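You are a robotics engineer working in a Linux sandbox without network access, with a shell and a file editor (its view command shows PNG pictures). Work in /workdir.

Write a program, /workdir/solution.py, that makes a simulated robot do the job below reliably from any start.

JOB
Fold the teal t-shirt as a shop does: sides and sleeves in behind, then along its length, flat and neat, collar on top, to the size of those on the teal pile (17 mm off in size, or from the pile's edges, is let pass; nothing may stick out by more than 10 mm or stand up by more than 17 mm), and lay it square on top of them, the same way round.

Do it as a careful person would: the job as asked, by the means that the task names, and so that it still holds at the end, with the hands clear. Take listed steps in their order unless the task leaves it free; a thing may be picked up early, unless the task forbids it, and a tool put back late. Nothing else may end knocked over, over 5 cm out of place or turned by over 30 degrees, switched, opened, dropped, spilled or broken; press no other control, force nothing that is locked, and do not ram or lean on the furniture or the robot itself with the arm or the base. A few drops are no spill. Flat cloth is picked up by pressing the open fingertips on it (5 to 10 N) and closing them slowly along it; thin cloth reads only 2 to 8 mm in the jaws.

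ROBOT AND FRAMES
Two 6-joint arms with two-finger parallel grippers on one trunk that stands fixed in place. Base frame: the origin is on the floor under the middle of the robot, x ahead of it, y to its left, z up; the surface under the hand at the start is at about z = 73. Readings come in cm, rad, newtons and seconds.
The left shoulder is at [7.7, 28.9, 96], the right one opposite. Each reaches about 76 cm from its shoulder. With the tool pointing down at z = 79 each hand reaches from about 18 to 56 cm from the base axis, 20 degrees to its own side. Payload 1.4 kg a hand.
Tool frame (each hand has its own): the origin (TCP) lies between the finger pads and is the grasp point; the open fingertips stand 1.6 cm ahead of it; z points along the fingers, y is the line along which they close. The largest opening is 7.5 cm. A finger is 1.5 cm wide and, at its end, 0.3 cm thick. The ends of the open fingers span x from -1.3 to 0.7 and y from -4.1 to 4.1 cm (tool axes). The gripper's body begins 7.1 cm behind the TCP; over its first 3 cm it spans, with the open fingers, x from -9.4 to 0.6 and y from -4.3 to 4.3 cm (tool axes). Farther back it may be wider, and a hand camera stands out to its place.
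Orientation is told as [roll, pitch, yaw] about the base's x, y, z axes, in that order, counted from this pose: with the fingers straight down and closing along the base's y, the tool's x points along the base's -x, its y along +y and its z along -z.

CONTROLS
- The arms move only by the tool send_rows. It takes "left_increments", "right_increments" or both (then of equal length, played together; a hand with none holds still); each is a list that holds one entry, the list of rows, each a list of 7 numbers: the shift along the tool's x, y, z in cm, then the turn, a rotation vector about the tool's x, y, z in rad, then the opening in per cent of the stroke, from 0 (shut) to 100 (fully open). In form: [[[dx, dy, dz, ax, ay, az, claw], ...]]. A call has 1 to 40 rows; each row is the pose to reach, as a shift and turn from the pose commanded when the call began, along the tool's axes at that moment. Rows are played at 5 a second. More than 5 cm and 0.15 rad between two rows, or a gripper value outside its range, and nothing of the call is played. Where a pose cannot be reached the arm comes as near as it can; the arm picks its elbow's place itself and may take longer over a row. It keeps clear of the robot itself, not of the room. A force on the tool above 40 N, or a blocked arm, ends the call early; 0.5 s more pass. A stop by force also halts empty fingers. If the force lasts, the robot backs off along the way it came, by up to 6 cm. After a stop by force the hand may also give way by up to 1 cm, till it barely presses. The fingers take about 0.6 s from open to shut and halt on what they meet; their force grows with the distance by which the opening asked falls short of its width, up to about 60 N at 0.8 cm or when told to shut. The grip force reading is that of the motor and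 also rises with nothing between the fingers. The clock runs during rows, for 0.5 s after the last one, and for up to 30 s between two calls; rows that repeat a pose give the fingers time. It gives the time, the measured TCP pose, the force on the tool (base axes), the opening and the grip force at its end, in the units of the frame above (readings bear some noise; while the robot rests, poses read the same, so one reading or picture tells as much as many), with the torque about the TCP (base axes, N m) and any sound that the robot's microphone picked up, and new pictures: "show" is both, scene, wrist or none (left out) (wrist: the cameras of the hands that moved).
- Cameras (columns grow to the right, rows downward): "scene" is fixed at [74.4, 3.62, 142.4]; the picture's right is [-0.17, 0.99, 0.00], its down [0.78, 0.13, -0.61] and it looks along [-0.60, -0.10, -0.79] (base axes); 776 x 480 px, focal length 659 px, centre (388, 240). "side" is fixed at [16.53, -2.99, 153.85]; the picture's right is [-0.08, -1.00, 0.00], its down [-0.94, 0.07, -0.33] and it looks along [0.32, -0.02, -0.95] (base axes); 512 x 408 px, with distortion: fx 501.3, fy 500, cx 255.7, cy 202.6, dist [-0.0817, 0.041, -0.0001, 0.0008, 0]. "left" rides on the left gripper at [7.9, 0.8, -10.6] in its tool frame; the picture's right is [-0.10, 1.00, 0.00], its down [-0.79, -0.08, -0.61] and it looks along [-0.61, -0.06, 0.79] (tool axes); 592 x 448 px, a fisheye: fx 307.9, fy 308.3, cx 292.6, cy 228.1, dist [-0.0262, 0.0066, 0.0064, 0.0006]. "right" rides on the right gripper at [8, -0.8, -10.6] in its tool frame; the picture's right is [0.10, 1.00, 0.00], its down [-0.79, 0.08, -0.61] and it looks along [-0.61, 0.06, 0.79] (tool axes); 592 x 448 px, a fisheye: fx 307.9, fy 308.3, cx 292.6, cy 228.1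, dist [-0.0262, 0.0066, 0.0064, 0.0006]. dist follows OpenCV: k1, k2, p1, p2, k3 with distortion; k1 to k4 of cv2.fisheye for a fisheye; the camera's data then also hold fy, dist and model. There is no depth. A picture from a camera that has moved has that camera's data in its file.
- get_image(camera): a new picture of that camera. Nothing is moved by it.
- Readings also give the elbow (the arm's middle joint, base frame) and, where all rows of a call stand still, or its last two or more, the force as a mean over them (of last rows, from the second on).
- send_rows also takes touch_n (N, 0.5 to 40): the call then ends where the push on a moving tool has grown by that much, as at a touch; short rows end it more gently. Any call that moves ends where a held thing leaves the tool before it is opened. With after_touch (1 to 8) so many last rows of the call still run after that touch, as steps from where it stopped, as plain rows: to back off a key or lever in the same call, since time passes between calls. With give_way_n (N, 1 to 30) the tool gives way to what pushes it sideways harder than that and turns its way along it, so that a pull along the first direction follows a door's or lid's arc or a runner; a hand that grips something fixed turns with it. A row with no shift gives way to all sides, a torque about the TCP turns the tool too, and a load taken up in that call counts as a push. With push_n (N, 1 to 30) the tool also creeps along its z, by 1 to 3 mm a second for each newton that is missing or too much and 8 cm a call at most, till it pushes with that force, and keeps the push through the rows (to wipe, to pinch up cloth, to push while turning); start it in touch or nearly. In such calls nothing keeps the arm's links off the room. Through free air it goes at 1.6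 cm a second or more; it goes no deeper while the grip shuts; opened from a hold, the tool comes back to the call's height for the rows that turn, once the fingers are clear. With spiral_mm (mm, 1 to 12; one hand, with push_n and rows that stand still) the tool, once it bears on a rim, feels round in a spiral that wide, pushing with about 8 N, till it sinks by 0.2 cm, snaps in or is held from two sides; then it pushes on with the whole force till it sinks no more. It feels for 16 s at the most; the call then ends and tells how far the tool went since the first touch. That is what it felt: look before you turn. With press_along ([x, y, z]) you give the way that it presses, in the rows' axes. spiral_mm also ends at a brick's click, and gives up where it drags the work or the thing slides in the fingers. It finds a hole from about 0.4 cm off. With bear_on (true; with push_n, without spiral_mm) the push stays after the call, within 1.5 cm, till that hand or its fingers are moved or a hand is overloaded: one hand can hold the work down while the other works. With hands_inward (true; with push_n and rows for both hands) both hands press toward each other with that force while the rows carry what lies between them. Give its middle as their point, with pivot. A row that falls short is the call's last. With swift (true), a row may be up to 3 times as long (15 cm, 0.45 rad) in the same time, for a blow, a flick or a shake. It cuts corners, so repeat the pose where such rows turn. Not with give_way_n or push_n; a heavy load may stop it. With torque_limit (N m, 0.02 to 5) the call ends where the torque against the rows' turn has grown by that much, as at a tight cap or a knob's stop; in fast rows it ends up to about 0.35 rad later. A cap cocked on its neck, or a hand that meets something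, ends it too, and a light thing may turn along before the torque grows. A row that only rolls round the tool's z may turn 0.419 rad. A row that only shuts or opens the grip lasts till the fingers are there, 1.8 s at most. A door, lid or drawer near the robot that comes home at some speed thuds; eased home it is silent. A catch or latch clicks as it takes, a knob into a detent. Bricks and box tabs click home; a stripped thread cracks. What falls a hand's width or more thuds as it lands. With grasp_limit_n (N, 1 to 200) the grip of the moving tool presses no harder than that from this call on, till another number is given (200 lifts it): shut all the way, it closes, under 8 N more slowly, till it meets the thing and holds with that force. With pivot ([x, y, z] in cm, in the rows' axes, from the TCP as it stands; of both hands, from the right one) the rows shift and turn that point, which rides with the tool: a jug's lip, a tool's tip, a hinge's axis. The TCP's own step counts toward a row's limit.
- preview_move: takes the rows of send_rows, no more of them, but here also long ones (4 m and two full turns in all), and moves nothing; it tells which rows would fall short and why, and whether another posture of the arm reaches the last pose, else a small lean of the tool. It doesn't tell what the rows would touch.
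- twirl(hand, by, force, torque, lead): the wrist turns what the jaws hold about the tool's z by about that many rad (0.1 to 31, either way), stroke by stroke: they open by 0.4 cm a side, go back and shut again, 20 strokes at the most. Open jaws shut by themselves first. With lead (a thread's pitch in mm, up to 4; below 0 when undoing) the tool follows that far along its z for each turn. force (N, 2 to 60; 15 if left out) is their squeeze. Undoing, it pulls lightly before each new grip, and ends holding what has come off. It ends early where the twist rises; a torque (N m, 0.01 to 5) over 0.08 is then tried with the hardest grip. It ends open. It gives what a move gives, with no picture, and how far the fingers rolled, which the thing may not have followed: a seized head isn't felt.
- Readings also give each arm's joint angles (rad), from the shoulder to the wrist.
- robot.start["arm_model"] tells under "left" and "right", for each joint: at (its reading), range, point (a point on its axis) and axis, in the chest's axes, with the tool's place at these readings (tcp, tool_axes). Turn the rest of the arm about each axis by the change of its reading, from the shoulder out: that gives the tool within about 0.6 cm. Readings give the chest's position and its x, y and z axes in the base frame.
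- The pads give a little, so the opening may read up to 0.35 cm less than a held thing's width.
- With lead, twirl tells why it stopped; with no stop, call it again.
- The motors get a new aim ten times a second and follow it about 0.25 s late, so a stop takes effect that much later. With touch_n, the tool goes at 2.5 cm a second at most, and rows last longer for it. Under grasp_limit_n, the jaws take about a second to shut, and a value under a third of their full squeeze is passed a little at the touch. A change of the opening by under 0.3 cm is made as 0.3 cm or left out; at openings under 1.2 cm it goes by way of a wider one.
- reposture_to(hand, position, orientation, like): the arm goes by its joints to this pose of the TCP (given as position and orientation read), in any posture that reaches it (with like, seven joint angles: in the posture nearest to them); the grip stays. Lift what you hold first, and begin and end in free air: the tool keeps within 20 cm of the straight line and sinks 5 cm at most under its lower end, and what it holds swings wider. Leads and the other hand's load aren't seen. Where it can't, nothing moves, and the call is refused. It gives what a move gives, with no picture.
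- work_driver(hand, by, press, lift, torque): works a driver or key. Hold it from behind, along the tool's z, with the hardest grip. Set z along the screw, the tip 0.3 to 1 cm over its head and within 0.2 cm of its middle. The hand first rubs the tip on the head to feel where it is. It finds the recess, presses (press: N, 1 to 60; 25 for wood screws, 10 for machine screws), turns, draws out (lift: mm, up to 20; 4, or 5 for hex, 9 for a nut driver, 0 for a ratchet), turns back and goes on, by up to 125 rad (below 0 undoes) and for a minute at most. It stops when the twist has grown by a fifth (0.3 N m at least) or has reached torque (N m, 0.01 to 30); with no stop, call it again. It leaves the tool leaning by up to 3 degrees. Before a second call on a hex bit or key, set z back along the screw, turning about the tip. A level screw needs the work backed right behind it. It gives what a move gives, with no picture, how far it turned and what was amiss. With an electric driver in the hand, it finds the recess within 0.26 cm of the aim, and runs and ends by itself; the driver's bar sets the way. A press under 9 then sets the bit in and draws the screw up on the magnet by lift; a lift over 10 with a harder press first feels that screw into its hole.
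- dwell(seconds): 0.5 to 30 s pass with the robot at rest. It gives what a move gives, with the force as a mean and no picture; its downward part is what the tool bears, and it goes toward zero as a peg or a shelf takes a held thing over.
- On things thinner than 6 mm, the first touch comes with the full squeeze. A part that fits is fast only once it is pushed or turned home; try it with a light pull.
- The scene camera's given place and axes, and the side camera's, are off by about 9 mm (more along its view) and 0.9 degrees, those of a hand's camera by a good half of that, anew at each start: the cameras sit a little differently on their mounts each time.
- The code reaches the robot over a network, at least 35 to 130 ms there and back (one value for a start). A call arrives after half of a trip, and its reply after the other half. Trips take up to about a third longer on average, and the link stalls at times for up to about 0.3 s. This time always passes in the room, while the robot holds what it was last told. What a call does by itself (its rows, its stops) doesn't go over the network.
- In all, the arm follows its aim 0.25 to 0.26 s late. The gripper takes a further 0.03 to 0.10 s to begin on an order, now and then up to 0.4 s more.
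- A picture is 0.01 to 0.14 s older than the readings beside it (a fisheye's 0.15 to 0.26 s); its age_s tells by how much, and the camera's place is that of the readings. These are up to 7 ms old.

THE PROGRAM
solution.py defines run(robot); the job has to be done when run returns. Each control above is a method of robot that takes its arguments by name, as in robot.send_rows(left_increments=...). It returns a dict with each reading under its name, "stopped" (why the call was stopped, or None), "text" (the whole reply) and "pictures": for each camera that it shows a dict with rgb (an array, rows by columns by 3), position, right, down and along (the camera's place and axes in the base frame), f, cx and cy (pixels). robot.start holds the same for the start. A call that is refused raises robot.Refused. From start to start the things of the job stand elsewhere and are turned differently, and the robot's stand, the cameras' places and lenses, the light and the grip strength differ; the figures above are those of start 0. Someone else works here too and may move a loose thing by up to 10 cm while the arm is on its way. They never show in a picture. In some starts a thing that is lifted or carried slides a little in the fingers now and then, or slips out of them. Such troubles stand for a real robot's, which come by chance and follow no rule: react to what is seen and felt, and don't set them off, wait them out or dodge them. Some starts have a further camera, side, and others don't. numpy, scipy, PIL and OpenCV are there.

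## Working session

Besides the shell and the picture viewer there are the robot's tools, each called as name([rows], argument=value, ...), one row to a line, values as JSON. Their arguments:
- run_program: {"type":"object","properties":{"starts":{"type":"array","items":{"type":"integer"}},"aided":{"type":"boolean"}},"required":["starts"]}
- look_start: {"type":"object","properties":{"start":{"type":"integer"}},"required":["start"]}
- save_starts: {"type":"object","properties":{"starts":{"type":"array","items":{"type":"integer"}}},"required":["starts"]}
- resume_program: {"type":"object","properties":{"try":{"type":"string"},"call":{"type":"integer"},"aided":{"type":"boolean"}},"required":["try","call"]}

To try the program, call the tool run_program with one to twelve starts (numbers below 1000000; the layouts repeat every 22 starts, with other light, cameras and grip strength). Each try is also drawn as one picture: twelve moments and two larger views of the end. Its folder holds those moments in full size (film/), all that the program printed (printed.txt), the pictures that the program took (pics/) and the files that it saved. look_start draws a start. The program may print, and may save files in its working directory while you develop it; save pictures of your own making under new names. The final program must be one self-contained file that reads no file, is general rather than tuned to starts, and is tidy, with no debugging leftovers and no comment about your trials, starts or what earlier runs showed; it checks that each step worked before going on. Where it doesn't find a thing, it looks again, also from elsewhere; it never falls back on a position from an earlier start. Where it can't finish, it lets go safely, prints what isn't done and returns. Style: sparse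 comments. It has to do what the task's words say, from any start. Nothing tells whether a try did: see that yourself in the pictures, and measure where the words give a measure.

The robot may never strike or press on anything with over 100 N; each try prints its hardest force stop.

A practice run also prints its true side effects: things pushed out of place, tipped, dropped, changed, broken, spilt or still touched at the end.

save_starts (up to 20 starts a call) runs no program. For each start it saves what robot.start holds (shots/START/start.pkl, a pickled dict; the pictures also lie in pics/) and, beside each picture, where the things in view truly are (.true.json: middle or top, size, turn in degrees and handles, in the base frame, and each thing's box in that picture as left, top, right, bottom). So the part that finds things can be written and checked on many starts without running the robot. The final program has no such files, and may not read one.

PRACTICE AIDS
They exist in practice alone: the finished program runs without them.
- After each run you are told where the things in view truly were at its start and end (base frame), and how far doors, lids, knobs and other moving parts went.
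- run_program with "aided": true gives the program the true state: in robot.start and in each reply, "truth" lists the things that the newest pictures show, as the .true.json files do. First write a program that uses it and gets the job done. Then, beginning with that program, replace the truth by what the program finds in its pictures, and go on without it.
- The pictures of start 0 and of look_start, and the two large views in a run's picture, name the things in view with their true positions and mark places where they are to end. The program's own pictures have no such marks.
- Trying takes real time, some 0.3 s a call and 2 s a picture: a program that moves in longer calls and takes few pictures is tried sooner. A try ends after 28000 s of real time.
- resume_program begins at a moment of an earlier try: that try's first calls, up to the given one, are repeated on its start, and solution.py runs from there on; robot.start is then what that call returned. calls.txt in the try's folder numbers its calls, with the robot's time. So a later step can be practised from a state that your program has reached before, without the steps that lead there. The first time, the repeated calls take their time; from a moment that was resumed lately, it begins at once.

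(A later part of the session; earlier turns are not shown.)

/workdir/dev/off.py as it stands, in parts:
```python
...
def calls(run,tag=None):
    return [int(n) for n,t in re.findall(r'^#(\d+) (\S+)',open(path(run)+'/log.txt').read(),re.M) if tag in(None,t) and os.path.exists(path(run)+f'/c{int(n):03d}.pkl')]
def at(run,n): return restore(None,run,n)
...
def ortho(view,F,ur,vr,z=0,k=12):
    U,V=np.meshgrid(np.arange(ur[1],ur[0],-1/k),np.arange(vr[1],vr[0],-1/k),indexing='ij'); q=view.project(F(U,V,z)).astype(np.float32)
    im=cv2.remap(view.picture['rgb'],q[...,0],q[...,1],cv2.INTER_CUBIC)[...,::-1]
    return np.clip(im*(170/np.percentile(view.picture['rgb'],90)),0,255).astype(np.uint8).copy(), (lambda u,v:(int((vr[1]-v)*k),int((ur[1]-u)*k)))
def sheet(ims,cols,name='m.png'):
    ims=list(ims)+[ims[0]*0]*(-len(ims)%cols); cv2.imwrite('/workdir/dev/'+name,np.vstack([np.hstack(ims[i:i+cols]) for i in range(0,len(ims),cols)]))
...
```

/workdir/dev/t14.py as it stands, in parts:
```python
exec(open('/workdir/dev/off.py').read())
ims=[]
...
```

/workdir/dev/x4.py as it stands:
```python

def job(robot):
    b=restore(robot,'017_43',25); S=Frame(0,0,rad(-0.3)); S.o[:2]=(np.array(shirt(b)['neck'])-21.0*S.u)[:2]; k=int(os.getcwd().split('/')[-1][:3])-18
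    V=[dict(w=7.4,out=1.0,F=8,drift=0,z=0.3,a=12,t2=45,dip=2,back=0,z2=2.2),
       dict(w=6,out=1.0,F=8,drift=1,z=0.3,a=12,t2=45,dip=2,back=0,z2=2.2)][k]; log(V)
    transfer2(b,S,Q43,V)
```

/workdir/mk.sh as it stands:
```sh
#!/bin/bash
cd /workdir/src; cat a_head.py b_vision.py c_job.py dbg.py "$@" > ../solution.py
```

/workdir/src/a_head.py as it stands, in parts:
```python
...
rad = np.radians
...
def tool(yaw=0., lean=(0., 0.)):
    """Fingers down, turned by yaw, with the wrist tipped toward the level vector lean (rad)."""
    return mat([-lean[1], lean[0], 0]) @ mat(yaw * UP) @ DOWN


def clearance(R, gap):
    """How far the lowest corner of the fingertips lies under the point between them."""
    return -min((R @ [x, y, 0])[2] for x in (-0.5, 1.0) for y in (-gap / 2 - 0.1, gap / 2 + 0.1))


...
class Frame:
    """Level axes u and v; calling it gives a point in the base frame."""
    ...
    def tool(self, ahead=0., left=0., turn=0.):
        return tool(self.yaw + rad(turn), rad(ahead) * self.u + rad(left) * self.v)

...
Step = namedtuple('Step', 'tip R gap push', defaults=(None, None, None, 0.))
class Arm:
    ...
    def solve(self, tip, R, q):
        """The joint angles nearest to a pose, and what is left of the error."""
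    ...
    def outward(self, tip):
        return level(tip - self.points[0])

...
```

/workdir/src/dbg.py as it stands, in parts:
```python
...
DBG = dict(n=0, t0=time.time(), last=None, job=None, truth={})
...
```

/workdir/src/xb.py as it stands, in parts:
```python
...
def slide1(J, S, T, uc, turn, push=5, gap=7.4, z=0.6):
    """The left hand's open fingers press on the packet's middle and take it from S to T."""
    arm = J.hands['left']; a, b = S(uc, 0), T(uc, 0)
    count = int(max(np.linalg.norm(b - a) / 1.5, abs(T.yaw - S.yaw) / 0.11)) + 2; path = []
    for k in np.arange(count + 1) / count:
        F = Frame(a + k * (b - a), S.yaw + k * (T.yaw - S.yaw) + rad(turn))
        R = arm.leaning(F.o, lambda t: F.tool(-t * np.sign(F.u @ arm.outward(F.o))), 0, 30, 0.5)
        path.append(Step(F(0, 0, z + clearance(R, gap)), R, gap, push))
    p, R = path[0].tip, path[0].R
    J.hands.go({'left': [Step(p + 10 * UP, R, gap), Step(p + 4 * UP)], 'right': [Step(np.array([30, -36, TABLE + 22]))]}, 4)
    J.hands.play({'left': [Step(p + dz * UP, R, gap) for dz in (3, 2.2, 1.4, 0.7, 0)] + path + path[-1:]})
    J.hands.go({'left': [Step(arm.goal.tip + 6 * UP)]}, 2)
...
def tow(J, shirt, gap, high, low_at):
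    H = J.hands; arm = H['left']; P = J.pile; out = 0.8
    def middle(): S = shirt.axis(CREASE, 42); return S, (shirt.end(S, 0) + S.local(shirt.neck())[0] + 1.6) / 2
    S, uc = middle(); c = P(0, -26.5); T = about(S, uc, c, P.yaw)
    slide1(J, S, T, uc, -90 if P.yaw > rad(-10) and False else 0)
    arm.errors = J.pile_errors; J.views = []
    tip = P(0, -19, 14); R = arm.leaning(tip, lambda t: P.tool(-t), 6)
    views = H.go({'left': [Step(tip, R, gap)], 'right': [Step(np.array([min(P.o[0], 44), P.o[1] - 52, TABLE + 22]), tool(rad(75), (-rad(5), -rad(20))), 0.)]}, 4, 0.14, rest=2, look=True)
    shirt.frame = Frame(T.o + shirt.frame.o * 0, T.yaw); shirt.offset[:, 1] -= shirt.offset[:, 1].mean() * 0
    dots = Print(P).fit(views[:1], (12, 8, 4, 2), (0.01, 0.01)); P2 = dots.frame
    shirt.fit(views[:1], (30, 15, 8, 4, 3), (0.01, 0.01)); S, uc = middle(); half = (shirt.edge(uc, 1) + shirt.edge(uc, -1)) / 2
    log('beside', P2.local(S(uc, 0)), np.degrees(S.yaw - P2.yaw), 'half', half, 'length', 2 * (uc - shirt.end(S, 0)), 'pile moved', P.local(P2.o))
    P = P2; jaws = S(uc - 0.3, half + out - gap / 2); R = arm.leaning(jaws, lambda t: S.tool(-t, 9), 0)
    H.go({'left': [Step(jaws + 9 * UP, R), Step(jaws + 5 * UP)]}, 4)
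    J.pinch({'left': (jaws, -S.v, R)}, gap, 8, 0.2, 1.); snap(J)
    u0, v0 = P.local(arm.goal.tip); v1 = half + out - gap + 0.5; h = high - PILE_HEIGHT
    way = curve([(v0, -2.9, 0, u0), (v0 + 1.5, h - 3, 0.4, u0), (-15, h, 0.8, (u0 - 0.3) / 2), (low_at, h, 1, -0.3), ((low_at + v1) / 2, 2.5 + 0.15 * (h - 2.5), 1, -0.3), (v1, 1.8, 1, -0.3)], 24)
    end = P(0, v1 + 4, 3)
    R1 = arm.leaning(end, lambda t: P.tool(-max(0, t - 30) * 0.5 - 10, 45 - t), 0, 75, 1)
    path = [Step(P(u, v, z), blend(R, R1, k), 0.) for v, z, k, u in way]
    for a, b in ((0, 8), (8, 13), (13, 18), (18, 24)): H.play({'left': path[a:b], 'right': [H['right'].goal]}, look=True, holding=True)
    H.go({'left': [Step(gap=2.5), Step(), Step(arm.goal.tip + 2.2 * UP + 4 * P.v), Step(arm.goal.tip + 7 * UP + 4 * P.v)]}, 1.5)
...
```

```bash
cd /workdir; python3 - <<'E'
s=open('src/xb.py').read()
old=s[s.index("    for k in np.arange(count + 1) / count:\n        F = Frame(a + k"):s.index("    p, R = path[0].tip, path[0].R")]
new='''    Fs = [Frame(a + k * (b - a), S.yaw + k * (T.yaw - S.yaw) + rad(turn)) for k in np.arange(count + 1) / count]
    post = lambda F, t: F.tool(-t * (F.u @ arm.outward(F.o)))
    t = next((t for t in range(0, 40, 3) if all(arm.solve(F.o + arm.outward(F.o), post(F, t), arm.at)[1] < 0.01 for F in (Fs[0], Fs[len(Fs) // 2], Fs[-1]))), 0)
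    path = [Step(F(0, 0, z + clearance(post(F, t), gap)), post(F, t), gap, push) for F in Fs]
'''
s=s.replace(old,new).replace("slide1(J, S, T, uc, -90 if P.yaw > rad(-10) and False else 0)","slide1(J, S, T, uc, 0)")
open('src/xb.py','w').write(s)
E
./mk.sh xb.py x4.py; (python3 dev/mock2.py q 12 104 176 43 119 201 > /tmp/a.txt 2>&1 &  python3 dev/mock2.py q 55 147 224 85 160 258 > /tmp/b.txt 2>&1; wait); cat /tmp/a.txt /tmp/b.txt | grep -v beside | cut -c1-150
```

```text
== 12 #59 final t=145.0
P1 0 (4.5, 8.5, -5)
== 104 #59 final t=144.6
P1 0 (6, 11, -4)
== 176 #59 final t=143.2
P1 0 (6, 8.5, -3)
#11 pinch t=28.0 gap 2.0 at 0/7 stand 0.9
#12 pinch t=30.4 gap 4.0 at 0/9 stand 0.9
== 43 #59 final t=144.2
P1 1 (4.5, 8.5, -5)
== 119 #59 final t=146.6
P1 1 (6, 11, -4)
#44 slide1 t=117.8 gap 27.8 at 0/29 stand 0.2
== 201 #59 final t=147.4
P1 1 (6, 8.5, -3)
== 55 #66 final t=170.2
P2 0 (4.5, 8.5, -5)
== 147 #66 final t=169.6
P2 0 (6, 11, -4)
== 224 #72 final t=190.4
P2 0 (6, 8.5, -3)
== 85 #60 final t=163.6
P3 0 (4.5, 8.5, -5)
#56 tow t=154.8 gap 31.3 at 0/6 stand -0.5
#57 tow t=157.6 gap 31.6 at 0/11 stand -0.1
== 160 #60 final t=161.6
P3 0 (6, 11, -4)
== 258 #60 final t=160.2
P3 0 (6, 8.5, -3)
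```

run_program(starts=[12,104,176,43,119,201,55,147,224,85,160,258], aided=true)

```text
start 12: the program ran to its end; ended at 170 s after 54 calls; force stops 0; side effects: child tee is still touched; picture: runs/023_start12/film.png
truly, at the start (base frame, cm): teal t-shirt middle [53.3, 9.3, 73.2], its own corners (two of the hem, then the upper outer ends) [[29.0, -5.6, 73.2], [31.5, 27.6, 73.2], [66.7, 33.6, 73.3], [62.9, -16.8, 73.3]], the middle of its top edge [73.5, 7.7, 73.2], 100% lying open; folded teal t-shirt middle [50.8, 46.6, 76.1], turned -71.0 degrees
truly, at the end (base frame, cm): teal t-shirt middle [55.5, 28.5, 75.8], its own corners (two of the hem, then the upper outer ends) [[60.4, 35.8, 78.0], [63.4, 27.6, 74.3], [58.7, 32.2, 76.5], [52.8, 33.0, 78.8]], the middle of its top edge [63.6, 35.8, 75.3], 25% lying open; folded teal t-shirt middle [50.8, 46.6, 76.1], turned -71.0 degrees; folded teal t-shirt middle [52.1, 46.5, 74.0], turned -73.0 degrees
error

start 104: the program ran to its end; ended at 111 s after 40 calls; force stops 0; side effects: none; picture: runs/023_start104/film.png
truly, at the start (base frame, cm): teal t-shirt middle [44.4, -4.5, 73.2], its own corners (two of the hem, then the upper outer ends) [[22.0, -22.1, 73.2], [20.6, 11.2, 73.2], [54.8, 21.2, 73.3], [56.9, -29.2, 73.3]], the middle of its top edge [64.7, -3.6, 73.2], 100% lying open; folded teal t-shirt middle [34.5, 35.8, 76.1], turned -90.0 degrees; folded teal t-shirt middle [35.6, 34.9, 74.0], turned -93.0 degrees
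truly, at the end (base frame, cm): teal t-shirt middle [48.3, -0.8, 73.9], its own corners (two of the hem, then the upper outer ends) [[73.7, -4.0, 73.2], [56.2, -22.0, 73.2], [24.1, -2.5, 73.2], [58.9, 11.6, 73.2]], the middle of its top edge [35.1, 6.9, 73.2], 62% lying open; folded teal t-shirt middle [35.6, 34.9, 74.0], turned -93.0 degrees; folded teal t-shirt middle [34.5, 35.8, 76.1], turned -90.0 degrees
error

start 176: the program ran to its end; ended at 164 s after 55 calls; force stops 0; side effects: child tee is still touched; picture: runs/023_start176/film.png
truly, at the start (base frame, cm): teal t-shirt middle [48.6, -5.9, 73.2], its own corners (two of the hem, then the upper outer ends) [[23.1, -18.7, 73.2], [28.3, 14.2, 73.2], [63.9, 17.2, 73.3], [56.0, -32.6, 73.3]], the middle of its top edge [68.6, -9.1, 73.2], 100% lying open; folded teal t-shirt middle [43.7, 36.8, 76.1], turned -108.0 degrees; folded teal t-shirt middle [44.3, 35.9, 74.0], turned -111.0 degrees
truly, at the end (base frame, cm): teal t-shirt middle [36.0, 19.8, 77.3], its own corners (two of the hem, then the upper outer ends) [[44.4, 19.4, 78.0], [41.5, 14.0, 74.7], [39.5, 21.5, 81.1], [36.5, 23.5, 82.5]], the middle of its top edge [46.9, 19.1, 77.1], 22% lying open; folded teal t-shirt middle [43.7, 36.8, 76.1], turned -108.0 degrees; folded teal t-shirt middle [44.3, 35.9, 74.0], turned -111.0 degrees
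error

start 43: the program ran to its end; ended at 146 s after 44 calls; force stops 0; side effects: none; picture: runs/023_start43/film.png
truly, at the start (base frame, cm): teal t-shirt middle [51.2, -4.0, 73.2], its own corners (two of the hem, then the upper outer ends) [[29.2, -22.1, 73.2], [27.0, 11.2, 73.2], [61.0, 22.0, 73.3], [64.3, -28.4, 73.3]], the middle of its top edge [71.4, -2.7, 73.2], 100% lying open; folded teal t-shirt middle [45.2, 46.9, 76.1], turned -111.0 degrees; folded teal t-shirt middle [45.8, 46.2, 74.0], turned -113.0 degrees
truly, at the end (base frame, cm): teal t-shirt middle [59.3, -5.3, 74.8], its own corners (two of the hem, then the upper outer ends) [[71.9, -3.4, 74.3], [69.1, -10.4, 74.4], [59.7, -2.4, 74.7], [55.0, -8.9, 75.2]], the middle of its top edge [68.7, -2.9, 75.1], 25% lying open; folded teal t-shirt middle [45.2, 46.9, 76.1], turned -111.0 degrees; folded teal t-shirt middle [45.8, 46.2, 74.0], turned -113.0 degrees
error

start 119: the program ran to its end; ended at 121 s after 43 calls; force stops 0; side effects: child tee is still touched; picture: runs/023_start119/film.png
truly, at the start (base frame, cm): teal t-shirt middle [47.3, 10.7, 73.2], its own corners (two of the hem, then the upper outer ends) [[24.4, -6.3, 73.2], [23.9, 27.0, 73.2], [58.4, 36.1, 73.3], [59.2, -14.3, 73.3]], the middle of its top edge [67.6, 11.0, 73.2], 100% lying open; folded teal t-shirt middle [30.8, 44.9, 76.1], turned -85.0 degrees; folded teal t-shirt middle [32.2, 44.5, 74.0], turned -88.0 degrees
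truly, at the end (base frame, cm): teal t-shirt middle [48.1, -1.6, 73.7], its own corners (two of the hem, then the upper outer ends) [[74.6, 1.6, 74.0], [57.6, -23.4, 73.2], [26.8, -9.7, 74.5], [59.5, 12.2, 73.3]], the middle of its top edge [33.4, 9.1, 73.2], 73% lying open; folded teal t-shirt middle [32.2, 44.5, 74.0], turned -88.0 degrees; folded teal t-shirt middle [30.8, 44.9, 76.1], turned -85.0 degrees
error

start 201: the program ran to its end; ended at 129 s after 41 calls; force stops 0; side effects: none; picture: runs/023_start201/film.png
truly, at the start (base frame, cm): teal t-shirt middle [46.7, -8.5, 73.2], its own corners (two of the hem, then the upper outer ends) [[31.1, -32.4, 73.2], [19.0, -1.4, 73.2], [48.2, 19.2, 73.3], [66.5, -27.8, 73.3]], the middle of its top edge [65.6, -1.1, 73.2], 100% lying open; folded teal t-shirt middle [32.0, 32.0, 76.1], turned -82.0 degrees; folded teal t-shirt middle [33.3, 31.8, 74.0], turned -85.0 degrees
truly, at the end (base frame, cm): teal t-shirt middle [47.2, -0.8, 74.0], its own corners (two of the hem, then the upper outer ends) [[70.8, 1.1, 74.8], [65.3, -6.5, 75.2], [38.7, 3.6, 74.7], [36.0, -3.7, 74.9]], the middle of its top edge [31.2, 7.6, 73.2], 44% lying open; folded teal t-shirt middle [33.3, 31.8, 74.0], turned -85.0 degrees; folded teal t-shirt middle [32.0, 32.0, 76.1], turned -82.0 degrees
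error

start 55: the program ran to its end; ended at 145 s after 47 calls; force stops 0; side effects: child tee is still touched; picture: runs/023_start55/film.png
truly, at the start (base frame, cm): teal t-shirt middle [51.4, -2.6, 73.2], its own corners (two of the hem, then the upper outer ends) [[30.0, -21.4, 73.2], [26.8, 11.7, 73.2], [60.4, 23.6, 73.3], [65.3, -26.7, 73.3]], the middle of its top edge [71.6, -0.7, 73.2], 100% lying open; folded teal t-shirt middle [53.2, 46.5, 76.1], turned -75.0 degrees
truly, at the end (base frame, cm): teal t-shirt middle [39.2, -2.0, 74.1], its own corners (two of the hem, then the upper outer ends) [[37.0, 12.1, 74.3], [30.5, 2.4, 73.7], [39.3, 2.1, 74.6], [35.3, -3.9, 74.6]], the middle of its top edge [30.5, 5.5, 73.7], 28% lying open; folded teal t-shirt middle [54.5, 46.7, 74.0], turned -78.0 degrees; folded teal t-shirt middle [53.2, 46.5, 76.1], turned -75.0 degrees
error

start 147: the program ran to its end; ended at 177 s after 52 calls; force stops 0; side effects: child tee is still touched; picture: runs/023_start147/film.png
truly, at the start (base frame, cm): teal t-shirt middle [43.4, -6.4, 73.2], its own corners (two of the hem, then the upper outer ends) [[19.3, -21.6, 73.2], [21.3, 11.6, 73.2], [56.5, 18.0, 73.3], [53.3, -32.3, 73.3]], the middle of its top edge [63.7, -7.7, 73.2], 100% lying open
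truly, at the end (base frame, cm): teal t-shirt middle [39.8, -2.5, 74.2], its own corners (two of the hem, then the upper outer ends) [[34.0, 5.8, 73.7], [28.7, -2.5, 74.7], [40.2, 0.8, 74.6], [35.4, -4.7, 74.7]], the middle of its top edge [30.4, 4.2, 73.2], 27% lying open; folded teal t-shirt middle [50.4, 42.5, 74.0], turned -84.0 degrees; folded teal t-shirt middle [49.0, 42.5, 76.1], turned -81.0 degrees
error

start 224: the program ran to its end; ended at 87 s after 31 calls; force stops 1, the hardest at 40 N; side effects: child tee is still touched; picture: runs/023_start224/film.png
truly, at the start (base frame, cm): teal t-shirt middle [43.4, 9.3, 73.2], its own corners (two of the hem, then the upper outer ends) [[17.3, -2.2, 73.2], [24.2, 30.3, 73.2], [59.8, 31.6, 73.3], [49.4, -17.8, 73.3]], the middle of its top edge [63.2, 5.1, 73.2], 100% lying open
truly, at the end (base frame, cm): teal t-shirt middle [44.5, -0.4, 73.7], its own corners (two of the hem, then the upper outer ends) [[25.9, -17.2, 73.2], [25.7, 16.1, 73.2], [49.1, 23.3, 73.2], [48.4, -24.0, 74.9]], the middle of its top edge [58.8, -1.0, 73.2], 75% lying open
error

start 85: the program ran to its end; ended at 85 s after 26 calls; force stops 1, the hardest at 40 N; side effects: child tee is still touched; picture: runs/023_start85/film.png
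truly, at the start (base frame, cm): teal t-shirt middle [43.3, -3.4, 73.2], its own corners (two of the hem, then the upper outer ends) [[17.4, -15.3, 73.2], [23.7, 17.3, 73.2], [59.4, 19.2, 73.3], [49.8, -30.4, 73.3]], the middle of its top edge [63.2, -7.3, 73.2], 100% lying open; folded teal t-shirt middle [34.0, 49.2, 76.1], turned -59.0 degrees; folded teal t-shirt middle [35.2, 48.7, 74.0], turned -62.0 degrees
truly, at the end (base frame, cm): teal t-shirt middle [49.0, -0.8, 73.7], its own corners (two of the hem, then the upper outer ends) [[27.1, -3.5, 74.6], [28.7, 7.5, 75.2], [59.0, -3.3, 74.8], [59.2, 2.8, 75.3]], the middle of its top edge [69.0, -0.1, 73.2], 54% lying open; folded teal t-shirt middle [35.2, 48.7, 74.0], turned -62.0 degrees; folded teal t-shirt middle [34.0, 49.2, 76.1], turned -59.0 degrees
error

start 160: the program ran to its end; ended at 180 s after 54 calls; force stops 0; side effects: child tee is still touched; picture: runs/023_start160/film.png
truly, at the start (base frame, cm): teal t-shirt middle [50.6, 0.9, 73.2], its own corners (two of the hem, then the upper outer ends) [[25.8, -13.2, 73.2], [29.3, 19.9, 73.2], [64.7, 24.8, 73.3], [59.4, -25.4, 73.3]], the middle of its top edge [70.8, -1.2, 73.2], 100% lying open; folded teal t-shirt middle [46.9, 41.3, 76.1], turned -78.0 degrees; folded teal t-shirt middle [48.3, 41.4, 74.0], turned -80.0 degrees
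truly, at the end (base frame, cm): teal t-shirt middle [50.4, 21.0, 76.4], its own corners (two of the hem, then the upper outer ends) [[58.6, 20.8, 73.4], [55.7, 6.6, 73.9], [51.5, 24.2, 77.8], [55.4, 19.7, 73.9]], the middle of its top edge [59.9, 26.9, 74.3], 27% lying open; folded teal t-shirt middle [46.9, 41.3, 76.1], turned -78.0 degrees; folded teal t-shirt middle [48.3, 41.4, 74.0], turned -80.0 degrees
error

start 258: the program ran to its end; ended at 116 s after 38 calls; force stops 0; side effects: none; picture: runs/023_start258/film.png
truly, at the start (base frame, cm): teal t-shirt middle [44.4, -4.5, 73.2], its own corners (two of the hem, then the upper outer ends) [[22.0, -22.1, 73.2], [20.6, 11.2, 73.2], [54.8, 21.2, 73.3], [56.9, -29.2, 73.3]], the middle of its top edge [64.7, -3.6, 73.2], 100% lying open; folded teal t-shirt middle [34.5, 35.8, 76.1], turned -90.0 degrees; folded teal t-shirt middle [35.6, 34.9, 74.0], turned -93.0 degrees
truly, at the end (base frame, cm): teal t-shirt middle [49.2, -0.2, 73.7], its own corners (two of the hem, then the upper outer ends) [[50.4, -13.4, 75.1], [51.5, 7.8, 74.2], [54.3, 23.9, 73.4], [48.2, -24.5, 73.1]], the middle of its top edge [61.7, -1.5, 73.2], 57% lying open; folded teal t-shirt middle [35.6, 34.9, 74.0], turned -93.0 degrees; folded teal t-shirt middle [34.5, 35.8, 76.1], turned -90.0 degrees
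error
```

```bash
cd /workdir; for s in 12 104 176 43 119 201 55 147 224 85 160 258; do f=runs/023_start$s/log.txt; echo "== $s $(head -1 $f) :: $(grep -E '^#' $f | tail -1 | cut -c1-170)"; grep -E '^(Setback|Impasse|Refused|[A-Za-z]*Error)' $f | cut -c1-150; grep -A1 -E 'File "solution.py", line 1[01]' $f | grep -E '^    ' | grep -v File | head -2 | cut -c1-110; grep 'FIT find_shirt\|FIT look' $f | awk '{printf "%s ", $3} END {print ""}'; done
```

```text
== 12 P1 0 (4.5, 8.5, -5) :: #54 tow t=170.4 real=1486  
    tow(J, shirt, *towing); final(J)
    for a, b in ((0, 8), (8, 13), (13, 18), (18, 24)): H.play({'left': path[a:b], 'right': [H['right'].goal]},
flat flat half strip strip packet 
== 104 P1 0 (6, 11, -4) :: #40 fold_collar t=110.4 real=782  
    shirt = look(J, 'packet', fold_collar(J, shirt, low))
    J.aim(shirt, H.go({h: [Step(jaws(h) + 3 * SIGN[h] * F.v + 9 * UP, posture2(F, h, 6), gap), Step(jaws(h) + 
flat flat flat flat flat flat flat flat strip 
== 176 P1 0 (6, 8.5, -3) :: #55 tow t=163.7 real=1591  
    tow(J, shirt, *towing); final(J)
    for a, b in ((0, 8), (8, 13), (13, 18), (18, 24)): H.play({'left': path[a:b], 'right': [H['right'].goal]},
flat flat flat half strip strip packet 
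== 43 P1 1 (4.5, 8.5, -5) :: #43 go_home t=145.4 real=1504  
Refused: row 7 steps farther than a row can; nothing moved
    tow(J, shirt, *towing); final(J)
    slide1(J, S, T, uc, 0)
flat flat half strip strip packet 
== 119 P1 1 (6, 11, -4) :: #43 pinch t=121.0 real=949  
    shirt = look(J, 'packet', fold_collar(J, shirt, low))
    J.pinch({h: (jaws(h), F.u, posture2(F, h, 6)) for h in HANDS}, gap, 7, 0.2)
flat flat flat flat flat flat flat flat strip 
== 201 P1 1 (6, 8.5, -3) :: #41 fold_collar t=128.9 real=1199  
    shirt = look(J, 'packet', fold_collar(J, shirt, low))
    J.aim(shirt, H.go({h: [Step(jaws(h) + 3 * SIGN[h] * F.v + 9 * UP, posture2(F, h, 6), gap), Step(jaws(h) + 
flat flat flat flat half strip strip 
== 55 P2 0 (4.5, 8.5, -5) :: #47 pinch t=144.7 real=1408  right handan: row 10 (row 10: the arm would meet the robot's body; short by 1.1 cm and 0.035 rad)
    shirt = look(J, 'packet', flip(J, shirt, True))
    F = frame(); J.pinch({h: (jaws(h), F.u, posture2(F, h, back)) for h in HANDS}, gap, 8, 0.2, 1.)
flat flat half strip packet packet 
== 147 P2 0 (6, 11, -4) :: #52 pinch t=177.4 real=1594  right handan: row 10 (row 10: the arm would meet the robot's body; short by 2.9 cm and 0.087 rad)
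    shirt = look(J, 'packet', flip(J, shirt, True))
    F = frame(); J.pinch({h: (jaws(h), F.u, posture2(F, h, back)) for h in HANDS}, gap, 8, 0.2, 1.)
flat flat flat flat flat half strip packet packet 
== 224 P2 0 (6, 8.5, -3) :: #31 pinch t=87.2 real=528 stopped in row 9 (left hand): the force on the tool passed its limit at 40 N (the readings are from after the stop); the commanded pose is now t
    J.fold_length(shirt); shirt = look(J, 'packet', shirt.frame)
flat flat flat flat flat flat flat flat 
== 85 P3 0 (4.5, 8.5, -5) :: #26 pinch t=85.4 real=754 stopped in row 9 (left hand): the force on the tool passed its limit at 40 N (the readings are from after the stop); the commanded pose is now t
    J.fold_length(shirt); shirt = look(J, 'packet', shirt.frame)
flat flat half strip 
== 160 P3 0 (6, 11, -4) :: #54 tow t=179.9 real=1718  
    tow(J, shirt, *towing); final(J)
    for a, b in ((0, 8), (8, 13), (13, 18), (18, 24)): H.play({'left': path[a:b], 'right': [H['right'].goal]},
flat flat half strip packet packet packet 
== 258 P3 0 (6, 8.5, -3) :: #38 flip t=115.7 real=824  
    shirt = look(J, 'packet', flip(J, shirt, False))
    J.aim(shirt, H.go({h: [Step(jaws(h) + 3 * SIGN[h] * F.v + 10 * UP, posture2(F, h, back), gap), Step(jaws(h
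flat flat flat flat flat flat flat flat packet 
```

```bash
cd /workdir; for s in 104 119 224 201 147; do echo == $s; grep 'FIT find_shirt' runs/023_start$s/log.txt | cut -c17-70; done; grep -A2 -E '^#(6|7|8|9|10|11|12|13|14|15) drag' runs/023_start104/log.txt | cut -c1-130 | head -24; for s in 12 176 160; do echo == $s; grep -E -A40 'beside' runs/023_start$s/log.txt | grep -E -v '^    r|File|\^|~' | cut -c1-170 | head -22; done
```

```text
== 104
 flat [21.6  -5.82 73.  ] 3.7 cpu 0.04
 flat [26.59 -0.5  73.  ] 0.7 cpu 0.04
 flat [26.62 -0.23 73.  ] -0.4 cpu 0.04
 flat [26.66 -0.21 73.  ] -0.4 cpu 0.04
 flat [26.64 -0.15 73.  ] -0.7 cpu 0.04
 flat [26.64 -0.4  73.  ] 0.3 cpu 0.05
 flat [26.65 -0.17 73.  ] -0.5 cpu 0.04
 flat [26.66 -0.42 73.  ] 0.5 cpu 0.04
== 119
 flat [24.32 11.09 73.  ] 1.0 cpu 0.03
 flat [25.76  0.31 73.  ] 3.1 cpu 0.04
 flat [26.42  0.78 73.  ] -0.2 cpu 0.04
 flat [26.57  0.85 73.  ] -0.6 cpu 0.04
 flat [26.53  0.87 73.  ] -1.0 cpu 0.04
 flat [26.52  1.16 73.  ] -2.0 cpu 0.04
 flat [26.62  1.09 73.  ] -1.8 cpu 0.04
 flat [26.54  1.26 73.  ] -2.6 cpu 0.04
== 224
 flat [21.31 14.53 73.  ] -12.1 cpu 0.04
 flat [25.28 -1.19 73.  ] 4.6 cpu 0.03
 flat [26.61 -0.44 73.  ] 1.8 cpu 0.04
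 flat [26.62 -0.09 73.  ] 0.6 cpu 0.04
 flat [26.66 -0.1  73.  ] 0.5 cpu 0.04
 flat [26.71  0.02 73.  ] 0.2 cpu 0.05
 flat [26.69  0.05 73.  ] -0.0 cpu 0.05
 flat [26.69 -0.05 73.  ] 0.2 cpu 0.04
== 201
 flat [ 25.32 -17.09  73.  ] 21.7 cpu 0.04
 flat [26.4  -0.34 73.  ] -1.1 cpu 0.03
 flat [26.74 -0.71 73.  ] 0.3 cpu 0.04
 flat [26.83 -0.47 73.  ] -0.4 cpu 0.04
 half [25.69  0.86 73.  ] -1.3 cpu 0.04
 strip [26.13  1.78 73.  ] -5.5 cpu 0.03
== 147
 flat [20.56 -5.1  73.  ] -2.6 cpu 0.04
 flat [26.49 -0.93 73.  ] 0.2 cpu 0.04
 flat [26.76 -0.71 73.  ] 0.7 cpu 0.04
 flat [26.76 -0.79 73.  ] 1.0 cpu 0.04
 flat [26.83 -0.77 73.  ] 1.1 cpu 0.04
 half [25.83 -0.54 73.  ] 2.1 cpu 0.04
 strip [25.89 -0.97 73.  ] 0.9 cpu 0.04
#7 drag t=18.0 real=39  
    l [55.21 13.35 75.2 ] err [-0.21 -0.08 -0.11] [0.5 0.2 0.1] F [2.6, 0.4, 3.1] w 0.6 g 0.0
    r [ 57.45 -20.73  75.35] err [-0.19 -0.23  0.1 ] [-0.7  0.5  0.1] F [1.6, 0.4, 3.0] w 0.6 g 0.0
#8 drag t=21.1 real=112  
    l [61.65 17.09 73.18] err [-0.91 -0.21 -0.54] [-0.2  1.9 -0.3] F [-15.0, 1.8, 5.0] w 0.6 g 0.0
    r [ 61.69 -17.56  73.21] err [-0.87 -0.26 -0.45] [-0.5  1.6 -0.1] F [-5.3, -1.7, 4.5] w 0.6 g 0.1
--
#10 drag t=27.6 real=160  
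    l [61.25 17.13 75.55] err [-0.14  0.21  0.09] [0.8 0.2 0.3] F [0.9, -0.4, 3.1] w 0.6 g 0.1
    r [ 61.74 -17.32  75.53] err [-0.05 -0.24  0.06] [-0.8  0.   0.1] F [1.8, 2.3, 2.3] w 0.6 g 0.1
#11 drag t=29.5 real=180  
    l [61.81 17.38 73.24] err [-0.78  0.08 -0.47] [ 0.4  1.7 -0.1] F [14.4, -2.8, 2.4] w 0.6 g 0.2
    r [ 62.19 -17.27  73.17] err [-0.41  0.03 -0.5 ] [-0.5  1.1 -0.1] F [-15.9, -0.3, 3.7] w 0.6 g 0.1
--
#13 drag t=35.8 real=214  
    l [61.36 16.89 75.88] err [-0.37  0.35  0.36] [0.6 0.4 0.1] F [1.2, -0.9, 2.7] w 0.6 g 0.1
    r [ 60.96 -17.61  75.65] err [-0.55 -0.15  0.19] [-0.8  1.   0.2] F [-0.4, 0.7, 2.4] w 0.6 g 0.0
#14 drag t=37.7 real=233  
    l [61.87 17.19 73.19] err [-0.72 -0.11 -0.53] [0.1 1.3 0. ] F [-16.3, 1.1, 4.0] w 0.6 g 0.1
    r [ 61.88 -17.6   73.13] err [-0.71 -0.3  -0.53] [-0.5  1.1 -0. ] F [-16.5, -1.3, 4.1] w 0.6 g 0.0
== 12
beside [  0.6 -26.6] -1.5450600001998196 half 9.72527115026494 length 23.377893130179267 pile moved [ 0.14 -0.09]
#49 tow t=160.7 real=1411  
    l [56.92 31.06 77.51] err [-0.9   0.12 -0.49] [0.6 2.1 0.4] F [0.1, 0.0, 2.0] w 4.65 g 0.1
#50 pinch t=163.1 real=1422  
    l [57.56 31.2  73.28] err [-0.26  0.27 -0.44] [ 0.2  0.1 -0.1] F [-0.9, -0.2, 10.4] w 4.65 g 0.6
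#51 pinch t=165.7 real=1446  
    l [58.11 29.27 73.49] err [-0.48  0.45  0.12] [0.  1.  0.6] F [-11.8, 2.4, 10.8] w 1.3 g 5.5
#52 pinch t=167.2 real=1457  
    l [58.65 28.73 74.81] err [ 0.06 -0.09  0.44] [-0.2  0.   0.3] F [3.5, 1.2, -1.4] w 0.6 g 12.2
#53 snap t=168.2 real=1467  
    l [58.63 28.79 74.33] err [ 0.04 -0.04 -0.04] [-0.  -0.2  0.1] F [14.1, 1.5, 1.5] w 0.61 g 11.3
    T [[63.9, 29.1, 74.2], [65.8, 19.7, 74.2], [61.3, 25.4, 74.5], [55.8, 27.4, 73.6]] [67.9, 27.6, 73.2] top 76.5
#54 tow t=170.4 real=1486  
    l [55.19 35.   80.37] err [-0.65  0.39 -1.13] [0.7 1.9 0.3] F [14.9, 2.7, -1.2] w 0.58 g 9.9
    T [[60.4, 35.8, 78.1], [63.4, 27.6, 74.3], [58.7, 32.2, 76.5], [52.8, 33.0, 78.8]] [63.6, 35.8, 75.3] top 82.4
Traceback (most recent call last):
<run_path>.Setback: the cloth is not in the fingers

== 176
beside [ -1.27 -25.23] -2.589931279078866 half 9.379651403849007 length 23.37767071070693 pile moved [ 0.91 -0.48]
#50 tow t=153.5 real=1496  
    l [35.61 20.36 77.83] err [-1.05  0.64 -0.17] [1.1 2.2 0. ] F [-0.5, -1.8, 2.5] w 6.09 g 0.0
#51 pinch t=155.9 real=1507  
    l [36.49 19.84 73.66] err [-0.17  0.12 -0.03] [ 0.3 -0.1 -0.4] F [-0.9, 2.1, 12.6] w 6.09 g 0.0
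#52 pinch t=159.0 real=1538  
    l [35.65 17.52 73.82] err [0.21 0.54 0.6 ] [ 0.5 -0.2 -0.2] F [4.8, 3.1, 16.7] w 1.8 g 5.3
#53 pinch t=160.5 real=1554  
    l [35.54 17.15 74.54] err [0.11 0.17 0.33] [ 0.3 -0.3 -0. ] F [1.5, 0.9, -1.8] w 1.22 g 5.5
#54 snap t=161.4 real=1566  
    l [35.64 17.03 74.45] err [0.2  0.05 0.24] [ 0.2 -0.6  0.1] F [-0.2, 2.0, 3.9] w 1.22 g 5.9
    T [[40.5, 12.3, 74.0], [37.7, 6.8, 73.9], [37.0, 16.2, 74.0], [34.2, 17.9, 75.8]] [43.9, 11.3, 74.0] top 78.1
#55 tow t=163.7 real=1591  
    l [38.27 22.76 81.48] err [ 0.08  0.28 -0.02] [ 0.8 -0.5  0.5] F [-5.8, -1.4, -0.6] w 0.99 g 12.7
    T [[44.4, 19.4, 78.0], [41.5, 14.0, 74.7], [39.5, 21.6, 81.1], [36.5, 23.5, 82.5]] [46.9, 19.2, 77.1] top 84.5
Traceback (most recent call last):
<run_path>.Setback: the cloth is not in the fingers

== 160
beside [  0.93 -27.55] 0.08791544568368091 half 10.499266463469052 length 23.38333717618778 pile moved [-1.62  1.11]
#49 tow t=170.2 real=1654  
    l [49.58 23.44 77.7 ] err [-0.46  0.29 -0.3 ] [0.6 0.8 0. ] F [0.4, -0.3, 1.6] w 6.1 g 0.1
#50 pinch t=172.6 real=1663  
    l [49.92 23.3  73.76] err [-0.11  0.15  0.07] [ 0.4 -0.1 -0.1] F [-1.1, -0.6, 13.1] w 6.09 g 0.0
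#51 pinch t=175.8 real=1686  
    l [50.47 21.13 73.81] err [-0.24  0.9   0.59] [1.1 0.6 0.4] F [-12.3, 4.3, 12.4] w 1.68 g 2.3
#52 pinch t=176.7 real=1693  
    l [50.67 20.51 74.41] err [-0.04  0.28  0.19] [0.2 0.  0.4] F [0.1, 1.6, -2.0] w 0.49 g 18.8
#53 snap t=177.7 real=1702  
    l [50.6  20.43 74.39] err [-0.11  0.2   0.18] [0.2 0.2 0.3] F [-7.5, 1.7, 1.5] w 0.54 g 9.1
    T [[58.4, 17.5, 73.4], [57.8, 3.5, 73.9], [54.4, 17.4, 74.6], [57.9, 12.5, 73.1]] [61.0, 16.7, 73.2] top 77.0
#54 tow t=179.9 real=1718  
    l [48.84 26.09 83.27] err [-0.25  0.35 -0.49] [1.4 1.1 0.9] F [10.7, 2.0, -1.4] w 0.53 g 8.2
    T [[58.6, 20.8, 73.4], [55.7, 6.7, 73.9], [51.5, 24.2, 77.8], [55.4, 19.8, 73.9]] [59.9, 26.9, 74.3] top 85.2
Traceback (most recent call last):
<run_path>.Setback: the cloth is not in the fingers
```

```bash
cd /workdir; cat > dev/seq.py <<'E'
exec(open('/workdir/dev/off.py').read())
# seq.py runs first_nth ncols : ortho views of the successive go_home calls
ims=[]; N=int(sys.argv[2])
for run in sys.argv[1].split(','):
    ns=calls(run,'go_home')[-N:]
    for n in [None]*(N-len(ns))+ns:
        if n is None: ims.append(None); continue
        J=at(run,n); t=DBG['truth']['teal t-shirt']; c=np.array(t['centre']); F=Frame((c[0],c[1],73),0.)
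        im,f=ortho(J.views[0],F,(-25,25),(-15,15),1.5,6.5); cv2.putText(im,run+f" #{n} {t['top_z']-73:.1f}",(4,14),0,0.5,(0,255,255),1); ims.append(im)
z=next(i for i in ims if i is not None)*0
sheet([z if i is None else i for i in ims],int(sys.argv[3]))
E
python3 dev/seq.py 023_12,023_176,023_43,023_201,023_55,023_147,023_160,023_85 3 9
```

```text
(no output)
```

View /workdir/dev/m.png

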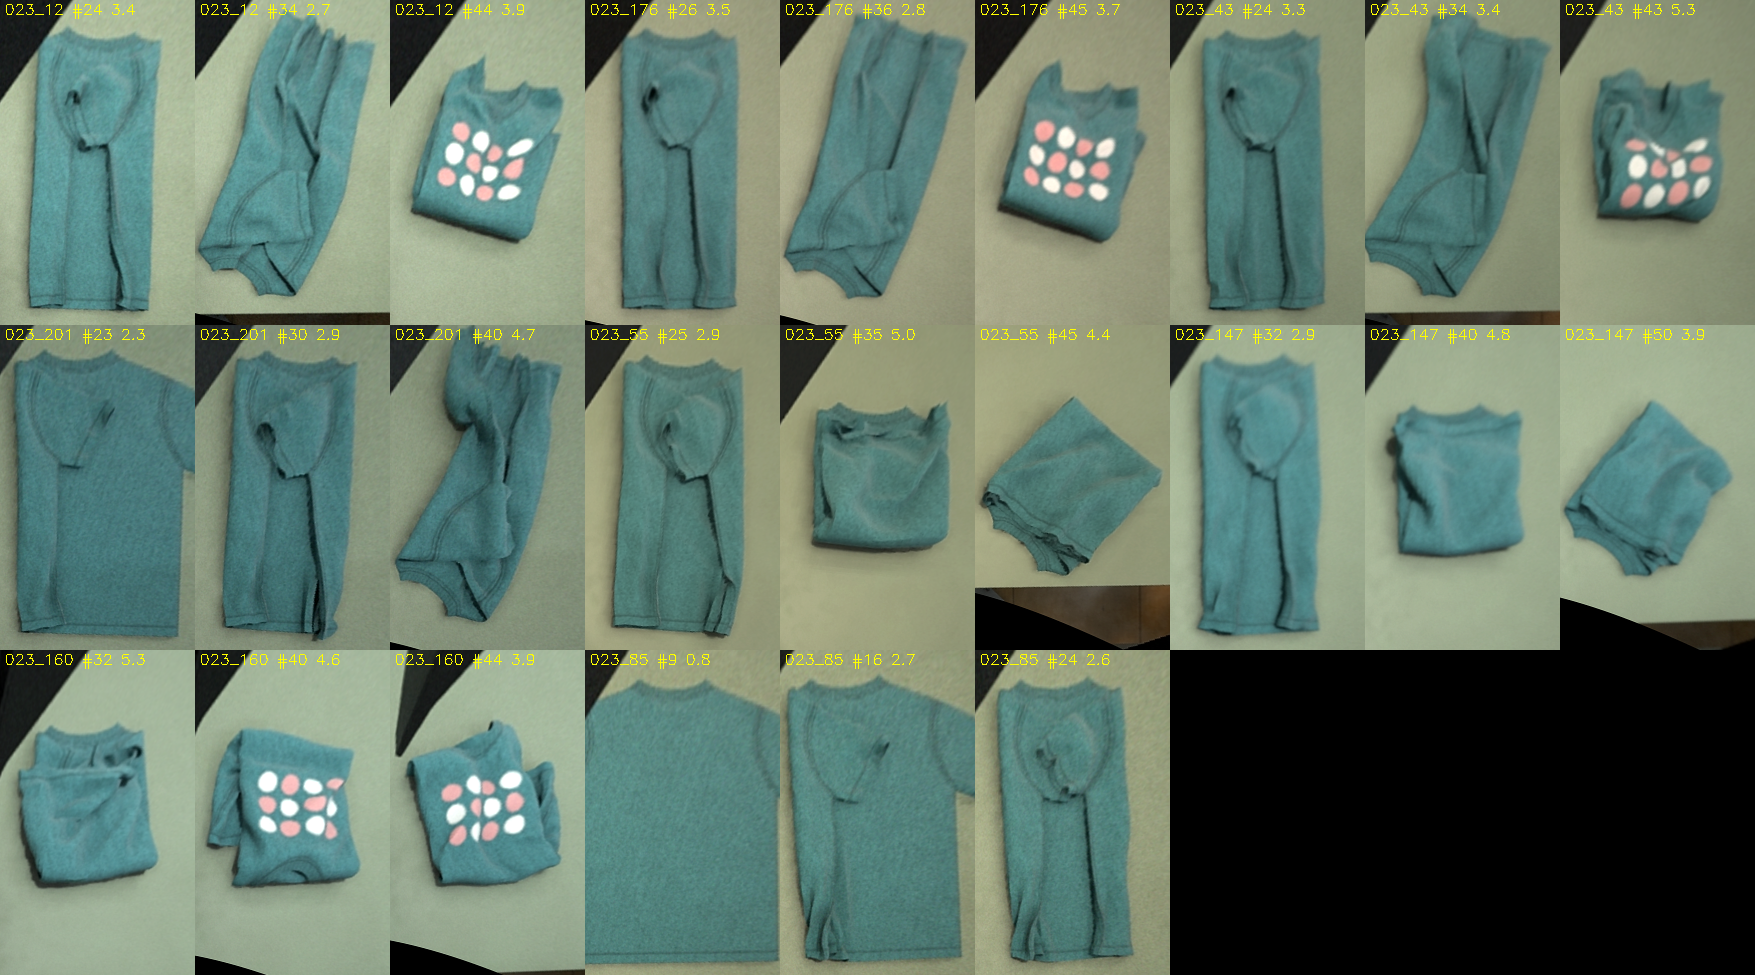

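```bash
cd /workdir; python3 dev/pp.py 4 460 023_12,023_176,023_160 tow:0/l,snap/l,tow:-1/lr; grep -B1 -A3 -E '^#(25|26) pinch' runs/023_start85/log.txt | cut -c1-170; grep -A8 'FIT aim strip' runs/023_start85/log.txt | cut -c1-170
```

```text
      neck err [0.21 1.4 ] corners [[0.8, -4.6], [0.7, 6.0], [33.0, -4.2], [33.4, 1.9]]
#26 pinch t=85.4 real=754 stopped in row 9 (left hand): the force on the tool passed its limit at 40 N (the readings are from after the stop); the commanded pose is now t
    l [27.7   6.16 73.21] err [-0.68  0.61 -0.73] [1.1 1.2 0. ] F [-1.3, 1.1, 3.5] w 4.54 g 0.7
    r [28.76 -7.84 74.53] err [-0.18 -0.41  0.58] [-1.1  0.1 -0.3] F [-0.4, -1.0, 3.4] w 4.52 g 0.1
Traceback (most recent call last):
#26 pinch t=85.4 real=754 stopped in row 9 (left hand): the force on the tool passed its limit at 40 N (the readings are from after the stop); the commanded pose is now t
```

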